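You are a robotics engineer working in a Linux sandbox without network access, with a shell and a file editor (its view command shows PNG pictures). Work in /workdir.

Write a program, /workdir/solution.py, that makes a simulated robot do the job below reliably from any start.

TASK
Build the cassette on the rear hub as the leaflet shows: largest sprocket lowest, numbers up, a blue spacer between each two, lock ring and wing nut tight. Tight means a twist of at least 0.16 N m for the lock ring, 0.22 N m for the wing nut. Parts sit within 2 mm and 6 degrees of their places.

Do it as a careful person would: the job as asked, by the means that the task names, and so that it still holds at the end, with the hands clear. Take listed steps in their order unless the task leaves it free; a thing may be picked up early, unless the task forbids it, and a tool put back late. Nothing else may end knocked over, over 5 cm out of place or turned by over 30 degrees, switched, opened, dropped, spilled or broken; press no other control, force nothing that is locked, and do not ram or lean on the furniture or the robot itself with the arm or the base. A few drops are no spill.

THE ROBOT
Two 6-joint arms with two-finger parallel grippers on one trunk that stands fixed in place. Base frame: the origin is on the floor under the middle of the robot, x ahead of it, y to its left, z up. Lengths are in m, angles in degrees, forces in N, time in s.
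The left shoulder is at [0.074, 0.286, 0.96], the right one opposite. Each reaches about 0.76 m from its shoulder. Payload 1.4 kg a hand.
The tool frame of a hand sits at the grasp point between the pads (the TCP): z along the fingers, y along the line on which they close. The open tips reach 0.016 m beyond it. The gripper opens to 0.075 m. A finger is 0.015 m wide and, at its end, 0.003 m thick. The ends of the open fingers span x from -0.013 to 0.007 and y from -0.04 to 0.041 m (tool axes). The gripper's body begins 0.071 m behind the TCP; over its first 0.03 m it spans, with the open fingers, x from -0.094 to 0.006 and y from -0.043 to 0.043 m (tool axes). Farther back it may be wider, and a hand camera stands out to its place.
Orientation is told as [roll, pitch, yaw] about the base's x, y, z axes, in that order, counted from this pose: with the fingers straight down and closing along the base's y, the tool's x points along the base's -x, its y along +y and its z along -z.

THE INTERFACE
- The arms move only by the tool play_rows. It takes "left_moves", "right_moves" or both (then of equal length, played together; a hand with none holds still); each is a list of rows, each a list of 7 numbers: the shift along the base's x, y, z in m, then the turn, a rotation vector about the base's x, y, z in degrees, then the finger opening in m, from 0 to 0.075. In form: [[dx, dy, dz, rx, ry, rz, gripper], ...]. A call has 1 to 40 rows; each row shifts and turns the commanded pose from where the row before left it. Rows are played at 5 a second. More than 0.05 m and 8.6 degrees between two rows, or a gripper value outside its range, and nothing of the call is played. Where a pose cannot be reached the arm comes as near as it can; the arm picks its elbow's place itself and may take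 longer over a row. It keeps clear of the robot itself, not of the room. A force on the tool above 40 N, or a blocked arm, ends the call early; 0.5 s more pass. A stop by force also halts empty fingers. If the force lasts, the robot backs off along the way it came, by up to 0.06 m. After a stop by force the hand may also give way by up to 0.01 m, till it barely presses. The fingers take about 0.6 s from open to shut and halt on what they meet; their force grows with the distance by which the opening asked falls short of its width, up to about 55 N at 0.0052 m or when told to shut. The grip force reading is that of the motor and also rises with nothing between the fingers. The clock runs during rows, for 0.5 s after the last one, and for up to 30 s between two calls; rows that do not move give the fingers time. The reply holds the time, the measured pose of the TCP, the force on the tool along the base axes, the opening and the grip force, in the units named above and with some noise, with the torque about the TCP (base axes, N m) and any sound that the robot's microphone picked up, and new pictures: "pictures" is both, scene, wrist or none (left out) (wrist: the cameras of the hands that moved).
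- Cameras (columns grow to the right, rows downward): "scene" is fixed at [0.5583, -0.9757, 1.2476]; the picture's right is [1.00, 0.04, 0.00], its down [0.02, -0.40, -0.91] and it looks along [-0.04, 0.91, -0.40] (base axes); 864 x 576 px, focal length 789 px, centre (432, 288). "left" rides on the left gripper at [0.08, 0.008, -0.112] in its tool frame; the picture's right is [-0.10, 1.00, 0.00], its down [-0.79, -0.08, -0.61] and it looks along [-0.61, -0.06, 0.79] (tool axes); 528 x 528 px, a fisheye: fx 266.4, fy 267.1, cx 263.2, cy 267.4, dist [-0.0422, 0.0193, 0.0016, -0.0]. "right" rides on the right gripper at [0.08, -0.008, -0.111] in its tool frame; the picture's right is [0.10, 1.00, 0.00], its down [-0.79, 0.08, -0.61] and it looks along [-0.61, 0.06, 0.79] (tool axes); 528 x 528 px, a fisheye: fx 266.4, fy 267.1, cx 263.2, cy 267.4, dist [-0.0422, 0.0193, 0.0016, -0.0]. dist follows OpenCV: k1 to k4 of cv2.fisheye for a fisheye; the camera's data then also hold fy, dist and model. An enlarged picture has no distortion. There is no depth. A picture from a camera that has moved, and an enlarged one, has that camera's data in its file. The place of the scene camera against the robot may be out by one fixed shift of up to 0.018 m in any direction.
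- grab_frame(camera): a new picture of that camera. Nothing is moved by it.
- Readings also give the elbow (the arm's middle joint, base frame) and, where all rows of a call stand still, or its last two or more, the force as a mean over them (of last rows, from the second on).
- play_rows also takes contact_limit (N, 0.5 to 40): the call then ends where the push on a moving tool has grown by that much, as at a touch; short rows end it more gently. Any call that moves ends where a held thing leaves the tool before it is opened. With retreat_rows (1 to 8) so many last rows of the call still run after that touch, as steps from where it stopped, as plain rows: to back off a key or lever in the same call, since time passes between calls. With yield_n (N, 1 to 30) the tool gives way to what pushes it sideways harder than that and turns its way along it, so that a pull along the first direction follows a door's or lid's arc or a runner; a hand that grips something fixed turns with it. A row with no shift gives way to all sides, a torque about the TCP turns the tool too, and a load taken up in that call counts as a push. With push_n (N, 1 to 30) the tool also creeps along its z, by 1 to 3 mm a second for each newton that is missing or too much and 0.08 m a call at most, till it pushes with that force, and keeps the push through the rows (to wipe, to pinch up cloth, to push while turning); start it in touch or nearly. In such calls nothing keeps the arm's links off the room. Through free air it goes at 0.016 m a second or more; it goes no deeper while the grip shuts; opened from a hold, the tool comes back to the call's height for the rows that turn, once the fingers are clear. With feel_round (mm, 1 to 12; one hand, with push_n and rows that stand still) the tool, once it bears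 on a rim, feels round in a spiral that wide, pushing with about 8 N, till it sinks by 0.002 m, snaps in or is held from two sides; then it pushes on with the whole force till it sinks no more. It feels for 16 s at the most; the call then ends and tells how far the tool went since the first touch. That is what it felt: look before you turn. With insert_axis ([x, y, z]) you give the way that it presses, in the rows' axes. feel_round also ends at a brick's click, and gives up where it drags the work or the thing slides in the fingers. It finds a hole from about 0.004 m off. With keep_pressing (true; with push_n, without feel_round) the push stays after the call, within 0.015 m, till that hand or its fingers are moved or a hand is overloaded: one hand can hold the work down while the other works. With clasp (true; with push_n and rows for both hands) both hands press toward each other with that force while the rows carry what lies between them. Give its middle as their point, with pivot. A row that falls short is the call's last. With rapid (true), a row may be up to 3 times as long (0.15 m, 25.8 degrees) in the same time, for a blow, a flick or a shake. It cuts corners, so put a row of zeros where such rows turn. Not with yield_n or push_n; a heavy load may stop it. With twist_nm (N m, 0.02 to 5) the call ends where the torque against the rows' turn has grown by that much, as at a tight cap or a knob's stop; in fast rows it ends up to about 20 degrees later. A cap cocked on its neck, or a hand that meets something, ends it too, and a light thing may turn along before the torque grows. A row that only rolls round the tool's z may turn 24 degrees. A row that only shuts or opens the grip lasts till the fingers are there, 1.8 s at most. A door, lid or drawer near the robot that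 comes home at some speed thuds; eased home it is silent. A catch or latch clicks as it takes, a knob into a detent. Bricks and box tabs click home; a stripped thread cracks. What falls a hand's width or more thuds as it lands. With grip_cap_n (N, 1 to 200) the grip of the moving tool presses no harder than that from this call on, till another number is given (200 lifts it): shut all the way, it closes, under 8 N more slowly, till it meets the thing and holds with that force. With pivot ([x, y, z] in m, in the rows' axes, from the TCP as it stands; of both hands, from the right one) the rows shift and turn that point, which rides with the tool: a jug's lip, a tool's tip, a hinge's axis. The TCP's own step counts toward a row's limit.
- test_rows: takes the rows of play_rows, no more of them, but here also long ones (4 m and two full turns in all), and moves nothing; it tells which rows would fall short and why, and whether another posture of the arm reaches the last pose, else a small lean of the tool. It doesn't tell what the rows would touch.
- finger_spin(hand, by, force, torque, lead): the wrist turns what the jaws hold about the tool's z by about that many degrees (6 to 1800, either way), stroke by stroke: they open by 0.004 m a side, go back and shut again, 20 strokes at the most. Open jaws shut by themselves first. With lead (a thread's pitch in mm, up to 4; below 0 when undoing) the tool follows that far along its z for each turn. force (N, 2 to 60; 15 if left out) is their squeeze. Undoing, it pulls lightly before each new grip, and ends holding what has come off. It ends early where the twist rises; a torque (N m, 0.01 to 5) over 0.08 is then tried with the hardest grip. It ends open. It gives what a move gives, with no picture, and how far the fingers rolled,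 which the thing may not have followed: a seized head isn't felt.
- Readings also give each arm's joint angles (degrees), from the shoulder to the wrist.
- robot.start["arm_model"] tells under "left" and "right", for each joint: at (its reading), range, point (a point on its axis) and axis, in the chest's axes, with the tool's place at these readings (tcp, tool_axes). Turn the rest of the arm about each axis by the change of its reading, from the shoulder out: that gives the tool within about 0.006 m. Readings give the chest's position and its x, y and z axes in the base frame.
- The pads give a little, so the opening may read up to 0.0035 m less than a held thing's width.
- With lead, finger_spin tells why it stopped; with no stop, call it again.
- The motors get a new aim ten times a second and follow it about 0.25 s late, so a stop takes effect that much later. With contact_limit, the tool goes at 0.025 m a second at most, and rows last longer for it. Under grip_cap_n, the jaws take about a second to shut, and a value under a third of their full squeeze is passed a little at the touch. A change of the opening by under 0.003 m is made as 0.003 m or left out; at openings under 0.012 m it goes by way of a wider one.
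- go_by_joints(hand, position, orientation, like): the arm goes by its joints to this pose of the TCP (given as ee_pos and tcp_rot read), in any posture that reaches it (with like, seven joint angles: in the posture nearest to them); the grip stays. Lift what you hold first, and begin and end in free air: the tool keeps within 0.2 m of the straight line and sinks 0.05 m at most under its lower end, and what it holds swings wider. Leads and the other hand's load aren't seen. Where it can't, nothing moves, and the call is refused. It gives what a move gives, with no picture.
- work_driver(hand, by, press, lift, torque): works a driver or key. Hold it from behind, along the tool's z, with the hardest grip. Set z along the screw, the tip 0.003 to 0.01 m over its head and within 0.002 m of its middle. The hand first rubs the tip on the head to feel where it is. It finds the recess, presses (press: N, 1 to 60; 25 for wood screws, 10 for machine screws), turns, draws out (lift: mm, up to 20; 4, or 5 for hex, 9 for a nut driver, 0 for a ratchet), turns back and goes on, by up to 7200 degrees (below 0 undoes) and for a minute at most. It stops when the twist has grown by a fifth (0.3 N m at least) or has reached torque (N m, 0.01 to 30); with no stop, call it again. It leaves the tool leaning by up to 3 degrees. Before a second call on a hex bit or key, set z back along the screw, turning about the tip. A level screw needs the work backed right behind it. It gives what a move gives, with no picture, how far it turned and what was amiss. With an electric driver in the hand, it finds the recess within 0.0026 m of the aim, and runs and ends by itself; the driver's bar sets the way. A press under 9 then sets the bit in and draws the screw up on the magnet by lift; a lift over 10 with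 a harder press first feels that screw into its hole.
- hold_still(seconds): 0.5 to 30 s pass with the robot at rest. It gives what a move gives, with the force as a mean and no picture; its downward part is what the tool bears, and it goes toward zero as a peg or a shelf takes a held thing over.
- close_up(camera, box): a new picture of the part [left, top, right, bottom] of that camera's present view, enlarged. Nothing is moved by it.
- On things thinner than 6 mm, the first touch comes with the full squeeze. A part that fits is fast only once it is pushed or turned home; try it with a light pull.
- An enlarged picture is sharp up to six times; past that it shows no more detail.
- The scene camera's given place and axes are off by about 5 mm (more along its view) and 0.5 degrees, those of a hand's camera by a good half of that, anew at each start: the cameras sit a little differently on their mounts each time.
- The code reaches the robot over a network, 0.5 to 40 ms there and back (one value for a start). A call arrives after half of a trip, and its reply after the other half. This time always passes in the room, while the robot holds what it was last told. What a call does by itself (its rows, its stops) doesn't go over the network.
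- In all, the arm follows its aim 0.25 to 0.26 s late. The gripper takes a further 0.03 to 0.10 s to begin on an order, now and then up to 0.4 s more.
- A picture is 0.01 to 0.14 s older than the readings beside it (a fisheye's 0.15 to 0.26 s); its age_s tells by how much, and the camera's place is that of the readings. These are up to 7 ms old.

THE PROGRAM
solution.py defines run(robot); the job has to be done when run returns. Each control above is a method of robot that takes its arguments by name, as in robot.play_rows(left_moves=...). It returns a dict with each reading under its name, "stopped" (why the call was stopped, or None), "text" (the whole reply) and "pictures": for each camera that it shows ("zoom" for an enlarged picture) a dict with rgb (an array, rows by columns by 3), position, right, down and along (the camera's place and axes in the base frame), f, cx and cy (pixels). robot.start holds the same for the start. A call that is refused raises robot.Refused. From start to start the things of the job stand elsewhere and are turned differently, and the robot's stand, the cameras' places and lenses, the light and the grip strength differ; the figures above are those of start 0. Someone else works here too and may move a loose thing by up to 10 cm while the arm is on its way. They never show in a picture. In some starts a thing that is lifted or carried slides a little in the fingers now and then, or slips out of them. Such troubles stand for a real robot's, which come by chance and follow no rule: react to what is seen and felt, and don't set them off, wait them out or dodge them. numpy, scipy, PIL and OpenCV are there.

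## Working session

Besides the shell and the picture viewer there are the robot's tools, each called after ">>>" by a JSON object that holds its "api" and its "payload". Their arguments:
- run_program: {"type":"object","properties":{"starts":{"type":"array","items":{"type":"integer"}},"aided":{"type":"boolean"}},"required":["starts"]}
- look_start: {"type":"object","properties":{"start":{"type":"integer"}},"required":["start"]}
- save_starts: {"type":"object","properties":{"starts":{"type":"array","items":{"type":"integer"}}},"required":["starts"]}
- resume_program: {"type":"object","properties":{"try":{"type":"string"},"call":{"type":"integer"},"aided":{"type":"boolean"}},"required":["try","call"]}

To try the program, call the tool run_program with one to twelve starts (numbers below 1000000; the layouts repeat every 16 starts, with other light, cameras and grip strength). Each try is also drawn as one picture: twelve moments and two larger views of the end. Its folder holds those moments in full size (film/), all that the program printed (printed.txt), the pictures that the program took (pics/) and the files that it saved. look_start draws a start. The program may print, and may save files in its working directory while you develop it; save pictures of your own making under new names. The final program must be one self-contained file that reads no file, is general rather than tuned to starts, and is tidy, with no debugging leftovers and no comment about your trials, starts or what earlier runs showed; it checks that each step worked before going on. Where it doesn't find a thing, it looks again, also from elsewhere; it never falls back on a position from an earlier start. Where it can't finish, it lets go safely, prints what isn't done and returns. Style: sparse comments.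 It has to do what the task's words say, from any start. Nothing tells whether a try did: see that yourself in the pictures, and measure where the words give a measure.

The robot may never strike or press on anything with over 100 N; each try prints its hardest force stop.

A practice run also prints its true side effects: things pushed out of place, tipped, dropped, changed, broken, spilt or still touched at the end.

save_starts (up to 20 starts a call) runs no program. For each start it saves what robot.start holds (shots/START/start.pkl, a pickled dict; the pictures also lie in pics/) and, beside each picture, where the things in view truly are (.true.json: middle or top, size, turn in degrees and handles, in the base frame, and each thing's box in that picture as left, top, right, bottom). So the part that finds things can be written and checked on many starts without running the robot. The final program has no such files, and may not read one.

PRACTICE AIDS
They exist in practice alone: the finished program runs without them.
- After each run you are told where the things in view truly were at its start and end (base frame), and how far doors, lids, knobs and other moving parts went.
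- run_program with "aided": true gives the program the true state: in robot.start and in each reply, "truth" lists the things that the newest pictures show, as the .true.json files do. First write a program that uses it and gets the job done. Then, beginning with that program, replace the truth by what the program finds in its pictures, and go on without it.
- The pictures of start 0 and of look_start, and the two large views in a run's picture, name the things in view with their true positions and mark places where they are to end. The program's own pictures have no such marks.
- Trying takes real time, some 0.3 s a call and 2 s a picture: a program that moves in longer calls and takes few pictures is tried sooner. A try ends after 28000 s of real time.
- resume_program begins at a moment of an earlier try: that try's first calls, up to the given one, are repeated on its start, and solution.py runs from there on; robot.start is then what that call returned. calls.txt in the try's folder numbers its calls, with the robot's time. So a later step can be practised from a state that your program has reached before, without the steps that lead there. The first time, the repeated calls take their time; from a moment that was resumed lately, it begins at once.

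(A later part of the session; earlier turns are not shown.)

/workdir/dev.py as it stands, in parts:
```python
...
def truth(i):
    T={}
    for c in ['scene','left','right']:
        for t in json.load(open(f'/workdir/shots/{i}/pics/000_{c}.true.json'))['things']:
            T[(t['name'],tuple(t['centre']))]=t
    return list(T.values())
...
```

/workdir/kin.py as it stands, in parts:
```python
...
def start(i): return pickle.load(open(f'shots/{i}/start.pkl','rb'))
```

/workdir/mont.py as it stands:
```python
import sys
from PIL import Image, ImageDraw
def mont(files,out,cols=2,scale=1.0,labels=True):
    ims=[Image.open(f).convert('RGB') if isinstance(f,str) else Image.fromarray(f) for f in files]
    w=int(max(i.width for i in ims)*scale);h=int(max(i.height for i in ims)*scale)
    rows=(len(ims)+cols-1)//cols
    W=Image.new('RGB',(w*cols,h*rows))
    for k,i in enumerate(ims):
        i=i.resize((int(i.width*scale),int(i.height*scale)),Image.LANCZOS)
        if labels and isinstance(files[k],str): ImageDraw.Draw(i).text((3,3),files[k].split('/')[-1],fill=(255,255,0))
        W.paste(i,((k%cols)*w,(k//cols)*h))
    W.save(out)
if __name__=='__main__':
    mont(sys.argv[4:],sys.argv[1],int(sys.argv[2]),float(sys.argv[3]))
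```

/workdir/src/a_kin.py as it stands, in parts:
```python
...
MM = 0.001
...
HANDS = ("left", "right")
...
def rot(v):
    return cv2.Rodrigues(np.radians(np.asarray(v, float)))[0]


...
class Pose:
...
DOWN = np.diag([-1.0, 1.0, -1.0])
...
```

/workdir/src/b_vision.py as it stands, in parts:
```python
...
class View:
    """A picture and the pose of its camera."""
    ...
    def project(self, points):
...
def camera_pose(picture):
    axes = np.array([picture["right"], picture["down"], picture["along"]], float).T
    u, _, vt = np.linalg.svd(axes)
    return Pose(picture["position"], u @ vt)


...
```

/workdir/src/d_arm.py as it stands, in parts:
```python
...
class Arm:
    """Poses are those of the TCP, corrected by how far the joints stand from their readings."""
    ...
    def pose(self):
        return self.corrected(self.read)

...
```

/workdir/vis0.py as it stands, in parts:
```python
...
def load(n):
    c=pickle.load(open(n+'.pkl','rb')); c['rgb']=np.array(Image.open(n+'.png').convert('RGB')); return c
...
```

```bash
cd /workdir && cat src/c_parts.py src/d_arm.py devhead.py exp/e4.py dev.py
```

```text
# ---------------------------------------------------------------- the parts

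TOOTH = (0, 0.08, 0.16, 0.24, 0.32, 0.425, 0.5), (-4.0, -3.87, -3.45, -2.62, -1.05, 1.9, 2.05)


def notched(count, width, radius, notch):
    """Radii of a circle with evenly spread notches, the first on the x axis."""
    return np.where(abs(radius * sin(wrap(ANGLES, 360 / count))) < width / 2, notch, radius)


def oblong(length, width):
    return 0.5 / np.maximum(abs(cos(ANGLES)) / length, abs(sin(ANGLES)) / width)


def sprocket(teeth):
    pitch = 360 / teeth
    circle = 6.35 / sin(pitch / 2)
    rim = circle + np.interp(abs(wrap(ANGLES, pitch)) / pitch, *TOOTH)
    holes = [((circle - 13.25) * heading(a), 4.2) for a in range(10, 360, 40) if teeth > 20]
    return Shape([Prism(0, 2, rim, notched(9, 4.4, 17.6, 16.3), holes)], 40)


GUARD = Shape([Prism(0, 2, 68.5, 17.6)])
SPACER = Shape([Prism(0, 3, 20.5, 17.65, step=0.7)])
AXLE = [Prism(-8, 27, 4.9, levels=()), Prism(27, 28, 4.1, step=0.5, levels=(1,))]
FREEHUB = [Prism(-38, -1.4, notched(9, 5.7, 17.4, 16.0), step=0.7), Prism(-1.4, 0, 16.0, 13.9, levels=(1,))]
FLANGE = [Prism(-43.6, -38, 21.05),
          Prism(-46.8, -43.7, 29.1, holes=[(24.5 * heading(a), 1.2) for a in np.arange(16) * 22.5])]
FOOT = Prism(-150, -135, oblong(130, 100), step=3)
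HUB = Shape([*AXLE, *FREEHUB, *FLANGE], 40)

FINGER_TIP = [(4.5, 0, 16), (-5, 0, 16), (4.5, 2.9, 16), (-5, 2.9, 16),
              (5, 0, -4), (-21.5, 0, -4), (5, 7.3, -4), (-21.5, 4, -4)]
FINGER_ROOT = [(5, 0, -3), (-20, 0, -3), (5, 7.2, -3), (-20, 4, -3),
               (6, 0, -50), (-60, 0, -50), (6, 36, -50), (-60, 10, -50)]


def fingers(width):
    def both(corners, step):
        return [Block((np.array(corners) + [0, width / MM / 2, 0]) * [1, s, 1], step) for s in (1, -1)]
    return Shape(both(FINGER_TIP, 0.3), hidden=both(FINGER_ROOT, 50))


# ---------------------------------------------------------------- an arm and its camera

OPEN = 0.075


def between(a, b, t):
    return Pose(a.p + t * (b.p - a.p), rot(t * rotvec(b.R @ a.R.T)) @ a.R)


def step(a, b):
    return np.r_[b.p - a.p, rotvec(b.R @ a.R.T)]


class Arm:
    """Poses are those of the TCP, corrected by how far the joints stand from their readings."""

    def __init__(self, robot, name):
        start = robot.start
        self.robot, self.name, self.lens = robot, name, start["pictures"][name]
        self.base = start["chest position"] + np.array([0.06, 0.3 * SIDE[name], 0]) @ start["chest axes"]
        self.offset, self.tilt_info, self.tilt_sum = np.zeros(6), np.eye(3) / 2.0 ** 2, np.zeros(3)
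        self.note(start)
        self.opening, self.still = min(self.width, OPEN), True
        self.mount = self.given_mount = self.read.inv @ camera_pose(self.lens)

    def note(self, reply):
        roll, pitch, yaw = reply[self.name + "_tcp_rot"]
        self.read = Pose(reply[self.name + "_ee_pos"], rot(Z * yaw) @ rot(Y * pitch) @ rot(X * roll) @ DOWN)
        self.width, self.stopped, self.text = reply[self.name + "_width"], reply["stopped"], reply["text"]
        self.force, self.torque = (np.array(reply[f"{self.name}_wrist_{k}"]) for k in ("force", "torque"))

    def joints(self, pose):
        return inverse(self.base, pose)[0]

    def corrected(self, pose, sign=1):
        q = self.joints(pose)
        return forward(self.base, q + sign * self.offset)[0] @ forward(self.base, q)[0].inv @ pose

    @property
    def pose(self):
        return self.corrected(self.read)

    def play(self, rows, **options):
        rows, self.still = [[*map(float, row), float(self.opening)] for row in rows], False
        for k in range(0, len(rows), 40):
            self.note(self.robot.play_rows(**{self.name + "_moves": rows[k:k + 40]}, **options))
            if self.stopped:
                return False
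        return True

    def follow(self, path, pace=1.0, **options):
        """Goes along close-lying poses, gently at both ends."""
        path = [self.read] + [self.corrected(pose, -1) for pose in path]
        steps = np.array([step(a, b) for a, b in zip(path, path[1:])])
        cost = np.maximum(np.linalg.norm(steps[:, :3], axis=1) / 0.032, np.linalg.norm(steps[:, 3:], axis=1) / 5.5)
        run = np.r_[0, np.cumsum(cost / pace + 1e-9)]
        t = np.linspace(0, 1, int(np.ceil(run[-1])) + 1)
        at = np.interp(run[-1] * (t - 0.4 * sin(360 * t) / (2 * np.pi)), run, np.arange(len(path)))
        poses = [between(path[int(k)], path[min(int(k) + 1, len(path) - 1)], k % 1) for k in at]
        return self.play([step(a, b) for a, b in zip(poses, poses[1:])], **options)

    def glide(self, goal, pace=0.5, **options):
        return self.follow([goal], pace, **options)

    def joint_path(self, start, goal):
        a, b = self.joints(start), self.joints(goal)
        return [forward(self.base, a + t * (b - a))[0] for t in np.linspace(0, 1, 2 + int(abs(b - a).max() / 4))[1:]]

    def rest(self):
        for _ in range(4):
            if self.still:
                return
            before = self.read
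            self.play(np.zeros((1, 6)))
            self.still = norm(self.read.p - before.p) < 0.25 * MM

    def settle(self, goal, within=0.6 * MM, tries=4, shake=2.0 * MM):
        """Makes up for sag; a fading shake keeps the joints from sticking."""
        way = unit(heading(azimuth(goal.p - self.base) + 70) + 1.3 * Z) * shake * 1.5
        wobble = np.diff([0, 1, -0.8, 0.6, -0.45, 0.3, -0.15, 0, 0])[:, None] * np.r_[way, 0, 0, 0]
        for k in range(tries):
            miss = step(self.read, self.corrected(goal, -1))
            if k and norm(miss[:3]) < within and norm(miss[3:]) < 1000 * within:
                break
            self.play(wobble + np.eye(len(wobble))[:, :1] * miss * (k > 0))
        return norm(goal.p - self.pose.p)

    def grip(self, opening, force=200):
        self.opening = float(np.clip(opening, 0, OPEN))
        self.play(np.zeros((2, 6)), grip_cap_n=force)

    def view(self, picture):
        self.read = camera_pose(picture) @ self.given_mount.inv
        return View(picture, self.pose @ self.mount)

    def photo(self):
        self.rest()
        return self.view(self.robot.grab_frame(camera=self.name)["pictures"][self.name])

    def close_up(self, points, margin):
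        """An enlarged picture of these points with a margin round them."""
        self.rest()
        wide = View(self.lens, self.pose @ self.mount)
        px = wide.project(np.atleast_2d(points))
        half = np.ptp(px, axis=0).max() / 2 + margin / wide.pixel_size(np.atleast_2d(points).mean(0))
        half = int(np.clip(half, 44, 150))
        middle = np.clip(np.rint((px.min(0) + px.max(0)) / 2), half, np.array(wide.rgb.shape[1::-1]) - half)
        box = [int(v) for v in (*(middle - half), *(middle + half))]
        return self.view(self.robot.close_up(camera=self.name, box=box)["pictures"]["zoom"])

    def learn_tilt(self, thing, doubt):
        """Takes a thing seen from the present pose as level, to within so many degrees."""
        q, pose = self.joints(self.pose), self.pose
        axes = np.array([rotvec(forward(self.base, q + d)[0].R @ pose.R.T) for d in np.eye(6)[3:]]).T[:2]
        turn = rotvec(swing(thing.R[:, 2], Z))[:2] + axes @ self.offset[3:]
        self.tilt_info = self.tilt_info + axes.T @ axes / doubt ** 2
        self.tilt_sum = self.tilt_sum + axes.T @ turn / doubt ** 2
        self.offset[3:] = np.linalg.solve(self.tilt_info, self.tilt_sum)
        return self.pose @ pose.inv @ thing


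# ---- dev helpers
import pickle
np.set_printoptions(precision=2, suppress=True, linewidth=200)
def keep(name, view, **k):
    cv2.imwrite(name + '.png', view.rgb[..., ::-1])
    d = dict(position=view.pose.p, right=view.pose.R[:, 0], down=view.pose.R[:, 1], along=view.pose.R[:, 2], f=view.focal[0], fy=view.focal[1], cx=view.centre[0], cy=view.centre[1], **k)
    if view.dist is not None: d.update(model='fisheye', dist=view.dist)
    pickle.dump(d, open(name + '.pkl', 'wb'))
def pp(p): return (p.p, p.R)
def true_pose(robot, name):
    t = [t for t in robot.start['truth'] if name in t['name']][0]
    return flat([*t['centre'][:2], t['foot_top_z'][0]], t['yaw'])
def travel(arm, goal, pace=1.0):
    return arm.follow(arm.joint_path(arm.pose, goal), pace)
def aim(arm, point, bearing, lean, dist, roll=0):
    """tool pose from which the camera looks along the TCP ray at the point"""
    R = attitude(bearing, lean, roll); cam = arm.mount.p
    return Pose(point - R @ (cam + dist * unit(np.array([0.025, 0, 0.016]) - cam)), R)
_log = open('log.txt', 'w')
def log(*a): print(*a, file=_log, flush=True)
def calibrate(a):
    a.grip(.04)
    v=a.close_up(a.pose@np.array([[.005,s*.024,.008] for s in (1,-1)]),.010); sh=fingers(a.width); T=a.pose
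    f=Fit([v],sh,T,[.005]*3+[.02]*3,start=search(v,sh,[T],.009)[0],spans=(5,3,2,2))
    a.mount=f.pose.inv@v.pose; log('cal',a.name,(T.inv@f.pose).p*1000,f.score)
CORNER=np.array([.0068,0,.0162])
RING=heading(np.arange(0,360,45))
def brief(p): return '%s yaw %.1f tilt %s'%(p.p*1000,p.yaw,rotvec(swing(Z,p.R[:,2]))[:2])
TILT,PROT=8,.002
def grip_pose(lean,across,prot):
    R=attitude(0,lean); h=prot+.001
    ahead=(min(h/max(np.tan(np.radians(lean)),1e-3),.011)-h*np.tan(np.radians(lean)))/2
    return Pose(np.array([-ahead,across,-prot])-R@CORNER,R)
def run(robot):
    global HUB
    a,R=Arm(robot,'left'),Arm(robot,'right')
    travel(a,Pose([0.36,0.3,0.97],attitude(0,0))); calibrate(a)
    hub=true_pose(robot,'hub').shifted([0,0,.15]); bh=azimuth(hub.p-a.base)
    def oth(): return [(fingers(a.width),a.pose)]
    def see_hub(first=False):
        global HUB
        nonlocal hub
        v=a.close_up(hub@np.array([[0,0,.028],[0,0,-.045]]),.022)
        f=locate([v],HUB,hub,.018 if first else .004,(-2,2) if first else (0,),3 if first else .3,oth())
        hub=a.learn_tilt(f.pose,.3) if first else f.pose; log('hub',brief(hub),f.score)
    travel(a,aim(a,hub.p,bh,33,.18)); see_hub(True)
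    top=-.038
    for name,sh,rad in (('guard',GUARD,.0685),('thirty-two',sprocket(32),.0667),('twenty-eight',sprocket(28),.0587),('twenty-four',sprocket(24),.0506)):
        s=true_pose(robot,name); side=1; best=None
        for lean in range(18,46,2):
            G=grip_pose(lean,side*(rad+.0155)/2,PROT); C=[]
            for b2 in bh+np.arange(-30,31,3):
                s2=min(inverse(a.base,flat(hub.p+Z*z,b2)@Pose(R=rot(X*t*side))@G)[1] for z,t in ((.04,0),(0,TILT)))
                bs=azimuth(s.p-a.base); b1=bs+wrap(b2-hub.yaw+s.yaw-bs,40)
                s1=min(inverse(a.base,flat(s.p+Z*z,b1)@G)[1] for z in (0,.05))
                C.append((min(s1,s2,10)-.1*abs(b2-bh)-.05*abs(b1-bs),min(s1,s2),b1,b2))
            best=max(C)
            if best[1]>4: break
        _,_,b1,b2=best; rel=b1-s.yaw; log('==',name,lean,best)
        def look(sh,s,radius,others=None,yaws=np.arange(-4.5,4.6,1.5),loose=[.01]*3+[3]*3):
            v=a.close_up(s@(RING*rad),.008); o=oth()
            f=locate([v],sh,s,radius,yaws if sh.period else [0],2,o)
            return f,v
        a.grip(rad-.0155+.010)
        up=lambda z: flat(s.p+Z*z,s.yaw+rel)@G
        hi=up(0); hi=Pose([*(a.base[:2]+unit(hi.p[:2]-a.base[:2])*min(.5,norm(hi.p[:2]-a.base[:2]))),.96],hi.R)
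        travel(a,hi); travel(a,up(.04))
        f,v=look(sh,s,.016); s=a.learn_tilt(f.pose,.3); log('see',brief(s),f.score)
        a.glide(up(.012))
        f,v=look(sh,s,.004); s=f.pose; log('see',brief(s),f.score)
        a.glide(up(0)); a.settle(up(0),.8*MM,4); log('at',step(up(0),a.pose)[:3]*1000)
        f,v=look(sh,s,.002,yaws=[0]); s=f.pose; log('at seen',step(up(0),a.pose)[:3]*1000,f.score)
        a.grip(0,30); log('width',a.width)
        held=a.pose.inv@s
        a.glide(a.pose.shifted([0,0,.03]))
        f,v=look(sh,a.pose@held,.005,yaws=np.arange(-9,9.1,1.5)); keep(name+'_held',v); log('moved in hand',step(a.pose@held,f.pose)*[1e3,1e3,1e3,1,1,1],f.score,'prot',(f.pose.inv@a.pose@CORNER)[2]*1000); held=a.pose.inv@f.pose
        prot=-(held.inv@CORNER)[2]
        yaw=(flat(hub.p,b2)@G@held).yaw; yaw+=wrap(hub.yaw-yaw,40) if sh.period else 0
        def at(out,z,tilt=TILT,fw=0):
            far=-side*heading(b2+90); near=hub.p-far*.0163
            return flat(hub.p,yaw).turned(np.cross(Z,far)*tilt,near).shifted(far*out+Z*z+heading(b2)*fw)@held.inv
        travel(a,hi); travel(a,at(0,.045,0))
        def both(tag):
            nonlocal hub,held
            a.rest()
            v1=a.close_up(a.pose@held@(RING*rad),.004); v2=a.close_up(hub@np.array([[0,0,.028],[0,0,-.01]]),.016); o=oth()
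            P=a.pose@held
            f=Fit([v1,v2],sh,P,[.002]*3+[2]*3,o+[(HUB,hub)]); held=a.pose.inv@f.pose; o=o+[(sh,f.pose)]
            g=Fit([v2],HUB,hub,[.001]*3+[.2]*3,o,start=search(v2,HUB,[hub],.003,o)[0],spans=(5,3,2,2)); d=(g.pose.p-hub.p)*1000; hub=g.pose
            F=flat(hub.p,b2); r=F.inv@f.pose
            log(tag,'rel',r.p*1000,'tilt',rotvec(swing(Z,r.R[:,2]))[:2],'yaw %.1f'%wrap(f.pose.yaw-hub.yaw,40),'sc %.2f %.2f'%(f.score,g.score),'hubmove',d,'F',a.force)
            keep(f'{name}_{tag}',v2,hub=pp(hub),part=pp(f.pose),tool=pp(a.pose),w=a.width); keep(f'{name}_{tag}_w',v1)
        a.glide(at(.002,prot+.008)); both('above')
        a.glide(at(.002,prot+.005)); a.settle(at(.002,prot+.005),.6*MM,4); both('near')
        d=at(.002,prot-.002).p-a.pose.p; a.play([np.r_[d/7,0,0,0]]*7); both('down')
        far=-side*heading(b2+90)
        a.play([np.r_[-far*.001,0,0,0]]*6); both('hooked')
        a.grip(a.width+.005); a.play(np.zeros((2,6)))
        keep(name+'_after',a.close_up(hub.p-Z*.02,.07))
        a.glide(a.pose.shifted([0,0,.05]))
        HUB=Shape([*AXLE,*FREEHUB],40)
        travel(a,aim(a,hub.p,bh,33,.18)); see_hub(); v=a.close_up(hub.p-Z*.02,.07); keep(name+'_end',v)
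        P=hub@flat([0,0,top]); o=oth()+[(HUB,hub)]
        f=Fit([v],sh,P,[.002]*3+[2,2,10],o,start=search(v,sh,[P.turned(Z*d) for d in range(-6,7,2)],.004,o)[0]); log('END',(hub.inv@f.pose).p*1000,f.score); top+=.002
        if f.score<.4: break
"""offline helpers"""
import os,glob,json,pickle,sys,time
import numpy as np, cv2
from PIL import Image
_src=''.join(open(f).read() for f in sorted(glob.glob('/workdir/src/[a-x]_*.py')))
exec(compile(_src,'solution_src','exec'))
from mont import mont
np.set_printoptions(precision=2,suppress=True,linewidth=170)
def loadpic(n):
    n=n.replace('.png','')
    c=pickle.load(open(n+'.pkl','rb')) if os.path.exists(n+'.pkl') else json.load(open(n+'.json'))
    c['rgb']=np.array(Image.open(n+'.png').convert('RGB')); return c
def loadview(n):
    c=loadpic(n); return View(c,camera_pose(c))
def overlay(view,items,k=2,gamma=1.0,crop=None):
    im=(255*(view.rgb/255.)**gamma).astype(np.uint8)
    im=cv2.resize(im,None,fx=k,fy=k,interpolation=cv2.INTER_CUBIC); al=[]
    for it in items:
        shape,pose=it[:2]; others=it[2] if len(it)>2 else ()
        _,px,n,o=shape.edges(view,pose,others); al.append(px)
        for p,oo in zip(px,o):
            cv2.circle(im,tuple(int(round(x*16)) for x in (p+0.5)*k-0.5),12,(255,0,0) if oo else (0,200,0),-1,cv2.LINE_AA,4)
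    if crop and len(np.vstack(al)):
        px=np.vstack(al)*k; c=(px.max(0)+px.min(0))/2; h=np.ptp(px,axis=0).max()*0.58+6
        M=np.array([[crop/2/h,0,crop/2-c[0]*crop/2/h],[0,crop/2/h,crop/2-c[1]*crop/2/h]])
        im=cv2.warpAffine(im,M,(crop,crop),flags=cv2.INTER_AREA)
    return im
def truth(i):
    T={}
    for c in ['scene','left','right']:
        for t in json.load(open(f'/workdir/shots/{i}/pics/000_{c}.true.json'))['things']:
            T[(t['name'],tuple(t['centre']))]=t
    return list(T.values())
def groups(items,sh,span=5,rq=0.5):
    """items: (view,pose[,others]); prints radial/height residual for each circle or silhouette of the model"""
    G={}
    for it in items:
        v,pose=it[:2]
        P,px,n,o=sh.edges(v,pose,it[2] if len(it)>2 else ())
        off,st=edge_peaks(cv2.GaussianBlur(v.rgb.astype(np.float32),(0,0),0.8),px,n,span)
        b=(st/(1+(off/(.7*span))**2)**2).argmax(1); r=np.arange(len(P)); m=off[r,b]; s=st[r,b]
        gr,gz=[((v.project(pose@(P+MM*d))-px)*n).sum(1) for d in (unit(P*[1,1,0]),Z)]
        lv=np.array(sorted({round(x*1000,2) for bb in sh.bodies if hasattr(bb,'low') for x in (bb.low,bb.high)}))
        for p,*row in zip(P*1000,gr,gz,m,s):
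            z=round(p[2],2) if len(lv) and abs(lv-p[2]).min()<1e-3 else 999
            G.setdefault((z,round(np.hypot(*p[:2])/rq)*rq),[]).append(row)
    for k in sorted(G):
        A=np.array(G[k]); ok=A[:,3]>.3
        if len(A)<15*len(items)/4 : continue
        if ok.sum()<10: print(k,'n',len(A),'not seen'); continue
        B=A[ok]; w=np.ones(len(B))
        for _ in range(10):
            x=np.linalg.solve((B[:,:2].T*w)@B[:,:2]+np.eye(2)*3,(B[:,:2].T*w)@B[:,2]); e=B[:,2]-B[:,:2]@x; w=1/(1+(e/.8)**2)**2
        print(k,'n',len(A),'seen %.2f'%(np.sum(abs(e)<1)/len(A)),'dr %.2f dz %.2f'%tuple(x))
```

View /workdir/start0/pics/000_scene.png

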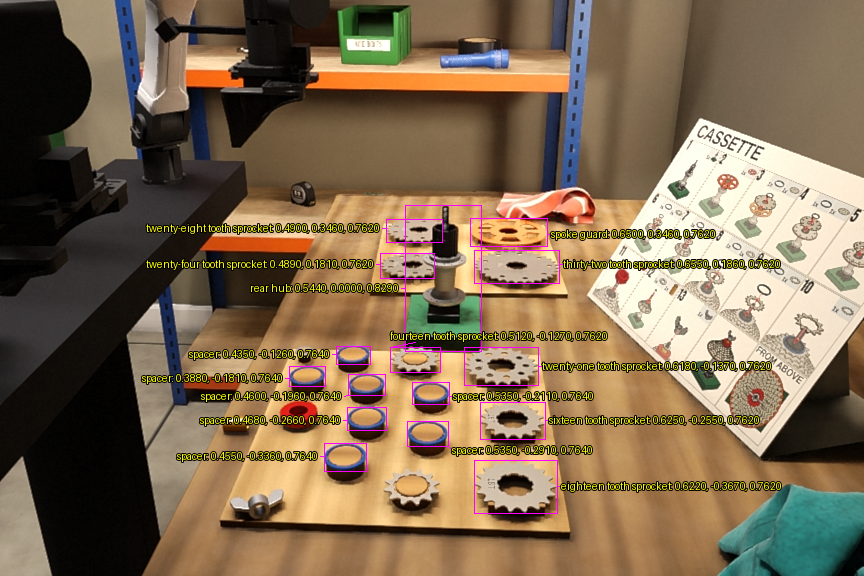

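```bash
cd /workdir && ls runs runs/007_start4 runs/013* | head -150; cat mont.py; python3 -c "
from dev import *
for t in truth(4): print(t)
"
```

```text
runs:
002_start3
003_start2
004_start2
005_start7
006_start4
006_start8
006_start9
007_start4
008_start0
008_start2
008_start4
008_start9
009_start9
010_start4
010_start9
011_start0
011_start9
012_start0
012_start9
013_start0
013_start4
013_start9

runs/007_start4:
calls.txt
film
film.png
fing0.pkl
fing0.png
fing0_f.pkl
fing0_f.png
fing40.pkl
fing40.png
fing40_f.pkl
fing40_f.png
fing75.pkl
fing75.png
fing75_f.pkl
fing75_f.png
guard.pkl
guard.png
guard_f.pkl
guard_f.png
hub_side.pkl
hub_side.png
hub_side_f.pkl
hub_side_f.png
lock.pkl
lock.png
lock_f.pkl
lock_f.png
lock_side.pkl
lock_side.png
lock_side_f.pkl
lock_side_f.png
pics
printed.txt
s12.pkl
s12.png
s12_f.pkl
s12_f.png
s14.pkl
s14.png
s14_f.pkl
s14_f.png
s16.pkl
s16.png
s16_f.pkl
s16_f.png
s18.pkl
s18.png
s18_f.pkl
s18_f.png
s21.pkl
s21.png
s21_f.pkl
s21_f.png
s24.pkl
s24.png
s24_f.pkl
s24_f.png
s28.pkl
s28.png
s28_f.pkl
s28_f.png
s32.pkl
s32.png
s32_f.pkl
s32_f.png
sc.pkl
sc.png
sc_fing0.pkl
sc_fing0.png
sc_fing1.pkl
sc_fing1.png
sc_hub.pkl
sc_hub.png
sleeve.pkl
sleeve.png
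sleeve_f.pkl
sleeve_f.png
sleeve_side.pkl
sleeve_side.png
sleeve_side_f.pkl
sleeve_side_f.png
solution.py
sp.pkl
sp.png
sp_f.pkl
sp_f.png
washer.pkl
washer.png
washer_f.pkl
washer_f.png
washer_side.pkl
washer_side.png
washer_side_f.pkl
washer_side_f.png
wing.pkl
wing.png
wing_f.pkl
wing_f.png
wing_side.pkl
wing_side.png
wing_side_f.pkl
wing_side_f.png

runs/013_start0:
calls.txt
film
film.png
guard_above.pkl
guard_above.png
guard_above_w.pkl
guard_above_w.png
guard_after.pkl
guard_after.png
guard_down.pkl
guard_down.png
guard_down_w.pkl
guard_down_w.png
guard_end.pkl
guard_end.png
guard_held.pkl
guard_held.png
guard_hooked.pkl
guard_hooked.png
guard_hooked_w.pkl
guard_hooked_w.png
import sys
from PIL import Image, ImageDraw
def mont(files,out,cols=2,scale=1.0,labels=True):
    ims=[Image.open(f).convert('RGB') if isinstance(f,str) else Image.fromarray(f) for f in files]
    w=int(max(i.width for i in ims)*scale);h=int(max(i.height for i in ims)*scale)
    rows=(len(ims)+cols-1)//cols
    W=Image.new('RGB',(w*cols,h*rows))
    for k,i in enumerate(ims):
        i=i.resize((int(i.width*scale),int(i.height*scale)),Image.LANCZOS)
        if labels and isinstance(files[k],str): ImageDraw.Draw(i).text((3,3),files[k].split('/')[-1],fill=(255,255,0))
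        W.paste(i,((k%cols)*w,(k//cols)*h))
    W.save(out)
if __name__=='__main__':
    mont(sys.argv[4:],sys.argv[1],int(sys.argv[2]),float(sys.argv[3]))
{'name': 'rear hub', 'centre': [0.44, 0.15, 0.829], 'size': [0.13, 0.1, 0.178], 'yaw': -90.0, 'tilt': 0, 'foot_top_z': [0.74, 0.918], 'box': [349, 238, 428, 353]}
{'name': 'spoke guard', 'centre': [0.491, 0.475, 0.762], 'size': [0.137, 0.137, 0.002], 'yaw': -92.0, 'tilt': 0, 'foot_top_z': [0.761, 0.763], 'box': [465, 270, 508, 314]}
{'name': 'thirty-two tooth sprocket', 'centre': [0.487, 0.315, 0.762], 'size': [0.13, 0.132, 0.002], 'yaw': -92.0, 'tilt': 0, 'foot_top_z': [0.761, 0.763], 'box': [418, 266, 468, 315]}
{'name': 'spacer', 'centre': [0.435, -0.061, 0.764], 'size': [0.041, 0.041, 0.003], 'yaw': -90.0, 'tilt': 0, 'foot_top_z': [0.763, 0.766], 'box': [254, 253, 280, 275]}
{'name': 'twenty-eight tooth sprocket', 'centre': [0.332, 0.484, 0.762], 'size': [0.115, 0.116, 0.002], 'yaw': -92.0, 'tilt': 0, 'foot_top_z': [0.761, 0.763], 'box': [499, 206, 538, 261]}
{'name': 'spacer', 'centre': [0.435, -0.141, 0.764], 'size': [0.041, 0.041, 0.003], 'yaw': -90.0, 'tilt': 0, 'foot_top_z': [0.763, 0.766], 'box': [204, 250, 229, 273]}
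{'name': 'twenty-four tooth sprocket', 'centre': [0.321, 0.319, 0.762], 'size': [0.099, 0.101, 0.002], 'yaw': -92.0, 'tilt': 0, 'foot_top_z': [0.761, 0.763], 'box': [454, 192, 500, 249]}
{'name': 'spacer', 'centre': [0.335, 0.024, 0.764], 'size': [0.041, 0.041, 0.003], 'yaw': -90.0, 'tilt': 0, 'foot_top_z': [0.763, 0.766], 'box': [316, 195, 348, 224]}
{'name': 'twenty-one tooth sprocket', 'centre': [0.518, 0.013, 0.762], 'size': [0.087, 0.089, 0.002], 'yaw': -90.0, 'tilt': 0, 'foot_top_z': [0.761, 0.763], 'box': [280, 283, 329, 320]}
{'name': 'spacer', 'centre': [0.36, -0.046, 0.764], 'size': [0.041, 0.041, 0.003], 'yaw': -90.0, 'tilt': 0, 'foot_top_z': [0.763, 0.766], 'box': [266, 209, 296, 236]}
{'name': 'eighteen tooth sprocket', 'centre': [0.522, -0.217, 0.762], 'size': [0.076, 0.077, 0.002], 'yaw': -90.0, 'tilt': 0, 'foot_top_z': [0.761, 0.763]}
{'name': 'spacer', 'centre': [0.368, -0.116, 0.764], 'size': [0.041, 0.041, 0.003], 'yaw': -90.0, 'tilt': 0, 'foot_top_z': [0.763, 0.766], 'box': [216, 211, 246, 239]}
{'name': 'sixteen tooth sprocket', 'centre': [0.525, -0.105, 0.762], 'size': [0.068, 0.069, 0.002], 'yaw': -90.0, 'tilt': 0, 'foot_top_z': [0.761, 0.763], 'box': [219, 288, 258, 316]}
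{'name': 'spacer', 'centre': [0.355, -0.186, 0.764], 'size': [0.041, 0.041, 0.003], 'yaw': -90.0, 'tilt': 0, 'foot_top_z': [0.763, 0.766], 'box': [168, 203, 198, 230]}
{'name': 'fourteen tooth sprocket', 'centre': [0.412, 0.023, 0.762], 'size': [0.06, 0.061, 0.002], 'yaw': -90.0, 'tilt': 0, 'foot_top_z': [0.761, 0.763], 'box': [301, 236, 333, 270]}
{'name': 'spacer', 'centre': [0.288, -0.031, 0.764], 'size': [0.041, 0.041, 0.003], 'yaw': -90.0, 'tilt': 0, 'foot_top_z': [0.763, 0.766], 'box': [281, 159, 314, 191]}
```

```bash
cd /workdir && R=runs/007_start4; python3 mont.py /tmp/m.png 4 0.7 $R/lock.png $R/sleeve.png $R/washer.png $R/wing.png $R/lock_side.png $R/sleeve_side.png $R/washer_side.png $R/wing_side.png $R/s12.png $R/s14.png $R/sp.png $R/hub_side.png; python3 -c "
from PIL import Image; print(Image.open('/tmp/m.png').size)"
```

```text
(1476, 1107)
```

View /tmp/m.png

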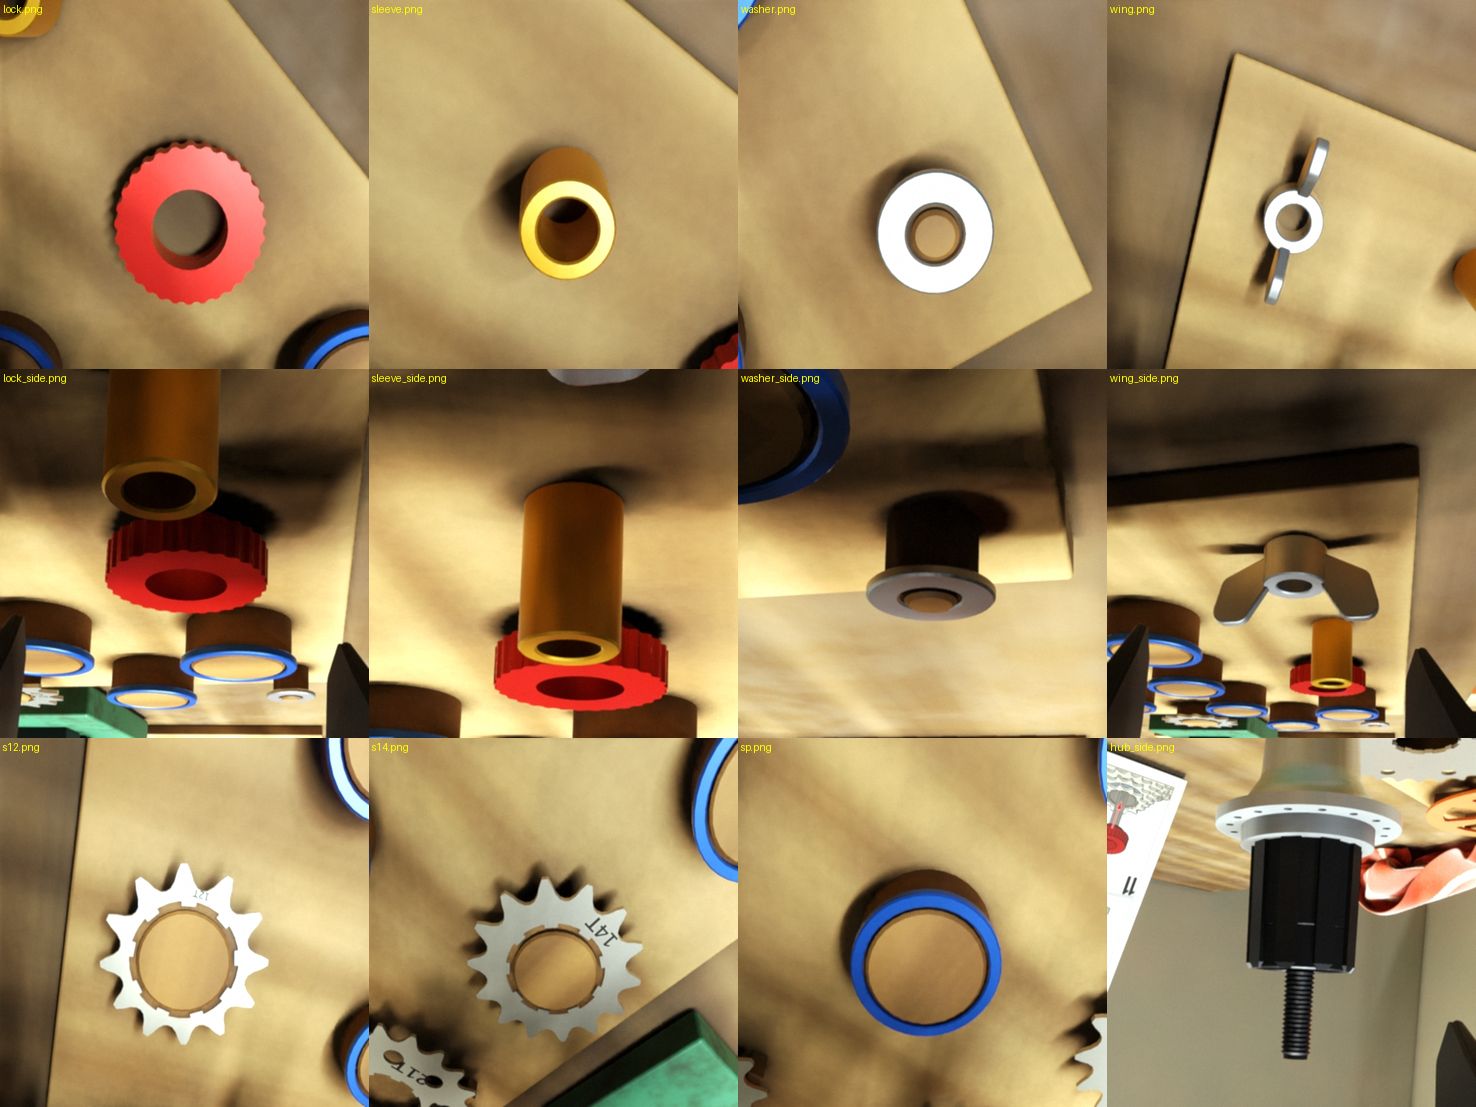

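```bash
cd /workdir
cat > /tmp/h.py <<'E'
from dev import *
import itertools
ims=[]
BOX=[((-94,6),(-43,43),(-101,-71)),((-80,-8),(-36,36),(-200,-101)),((60,105),(-25,25),(-140,-100)),((0,70),(-15,15),(-150,-110))]
for i in range(16):
    s=pickle.load(open(f'shots/{i}/start.pkl','rb'))
    v=View(s['pictures']['scene'],camera_pose(s['pictures']['scene']))
    print(i,v.pose.p,np.array(s['left_ee_pos']),np.array(s['right_ee_pos']),np.array(s['left_tcp_rot']),s['chest position'])
    k=3; im=cv2.resize((255*(v.rgb/255.)**.5).astype(np.uint8),None,fx=k,fy=k,interpolation=cv2.INTER_CUBIC)
    for h in HANDS:
        roll,pitch,yaw=s[h+'_tcp_rot']; T=Pose(s[h+'_ee_pos'],rot(Z*yaw)@rot(Y*pitch)@rot(X*roll)@DOWN)
        for b in BOX:
            C=np.array(list(itertools.product(*b)))*MM; px=v.project(T@C)*k
            for a in range(8):
                for bit in (1,2,4):
                    if not a&bit: cv2.line(im,tuple(px[a].astype(int)),tuple(px[a|bit].astype(int)),(255,0,0),1)
    roll,pitch,yaw=s['left_tcp_rot']; T=Pose(s['left_ee_pos'],rot(Z*yaw)@rot(Y*pitch)@rot(X*roll)@DOWN)
    c=(v.project(T@np.array([0,0,-.1]))*k).astype(int)
    M=np.array([[1,0,300-c[0]],[0,1,300-c[1]]],float); ims.append(cv2.warpAffine(im,M,(600,600)))
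mont(ims,'/tmp/m.png',4,.6)
E
python3 /tmp/h.py 2>&1 || PYTHONPATH=. python3 /tmp/h.py
```

```text
0 [ 0.56 -0.98  1.25] [0.27 0.04 1.01] [ 0.22 -0.5   1.01] [-0.2 -0.3 -0.2] [-0.0001, -0.0002, 0.9599]
1 [ 0.68 -0.9   1.29] [0.27 0.06 1.01] [ 0.24 -0.48  1.01] [-0.5  0.  -0.2] [0.0, -0.0, 0.96]
2 [0.13 1.01 1.13] [0.33 0.22 0.98] [ 0.26 -0.08  0.98] [-0.1  1.3  0. ] [0.0001, -0.0, 0.96]
3 [ 0.04 -0.63  1.16] [0.24 0.13 1.03] [ 0.32 -0.11  0.98] [-0.3  0.2 -0.1] [0.0001, -0.0001, 0.9599]
4 [0.12 0.93 1.29] [0.31 0.13 0.98] [ 0.26 -0.07  0.98] [-0.2  0.1 -0.1] [-0.0001, -0.0001, 0.96]
5 [0.03 0.96 1.09] [0.31 0.13 0.98] [ 0.31 -0.11  0.98] [-0.2  0.2  0. ] [-0.0, 0.0003, 0.96]
6 [ 0.43 -0.89  1.22] [0.29 0.16 0.98] [ 0.27 -0.45  0.98] [-0.3  0.2  0.1] [-0.0, -0.0001, 0.96]
7 [0.22 1.04 1.21] [0.25 0.12 1.03] [ 0.28 -0.44  1.02] [-0.3  0.2 -0.2] [0.0001, -0.0001, 0.9601]
8 [0.3  1.01 1.27] [0.29 0.17 0.98] [ 0.26 -0.07  0.98] [ 0.3 -0.1 -0.2] [-0.0001, -0.0, 0.96]
9 [0.25 0.94 1.24] [0.3  0.14 1.01] [ 0.26 -0.47  0.99] [-0.4  0.  -0.2] [0.0002, 0.0002, 0.96]
10 [0.29 0.91 1.29] [0.27 0.06 0.98] [ 0.24 -0.49  0.98] [-0.1  0.3 -0.3] [-0.0002, -0.0, 0.9601]
11 [-0.03  0.9   1.17] [0.26 0.08 0.98] [ 0.26 -0.47  0.98] [ 0.  -0.3 -0.2] [0.0002, 0.0, 0.9598]
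12 [ 0.42 -1.28  1.28] [0.32 0.11 0.98] [ 0.24 -0.49  0.98] [ 0.1 -0.2 -0.1] [-0.0001, -0.0002, 0.96]
13 [ 0.25 -0.8   1.22] [0.32 0.11 0.98] [ 0.28 -0.19  1.02] [0.6 0.3 0. ] [-0.0, 0.0001, 0.96]
14 [ 0.48 -0.95  1.12] [0.27 0.05 0.98] [ 0.24 -0.49  1.  ] [-0.3  0.2 -0.3] [-0.0001, -0.0, 0.9598]
15 [0.23 1.01 1.27] [0.32 0.23 0.98] [ 0.29 -0.43  0.98] [0.  0.3 0. ] [0.0001, 0.0001, 0.96]
```

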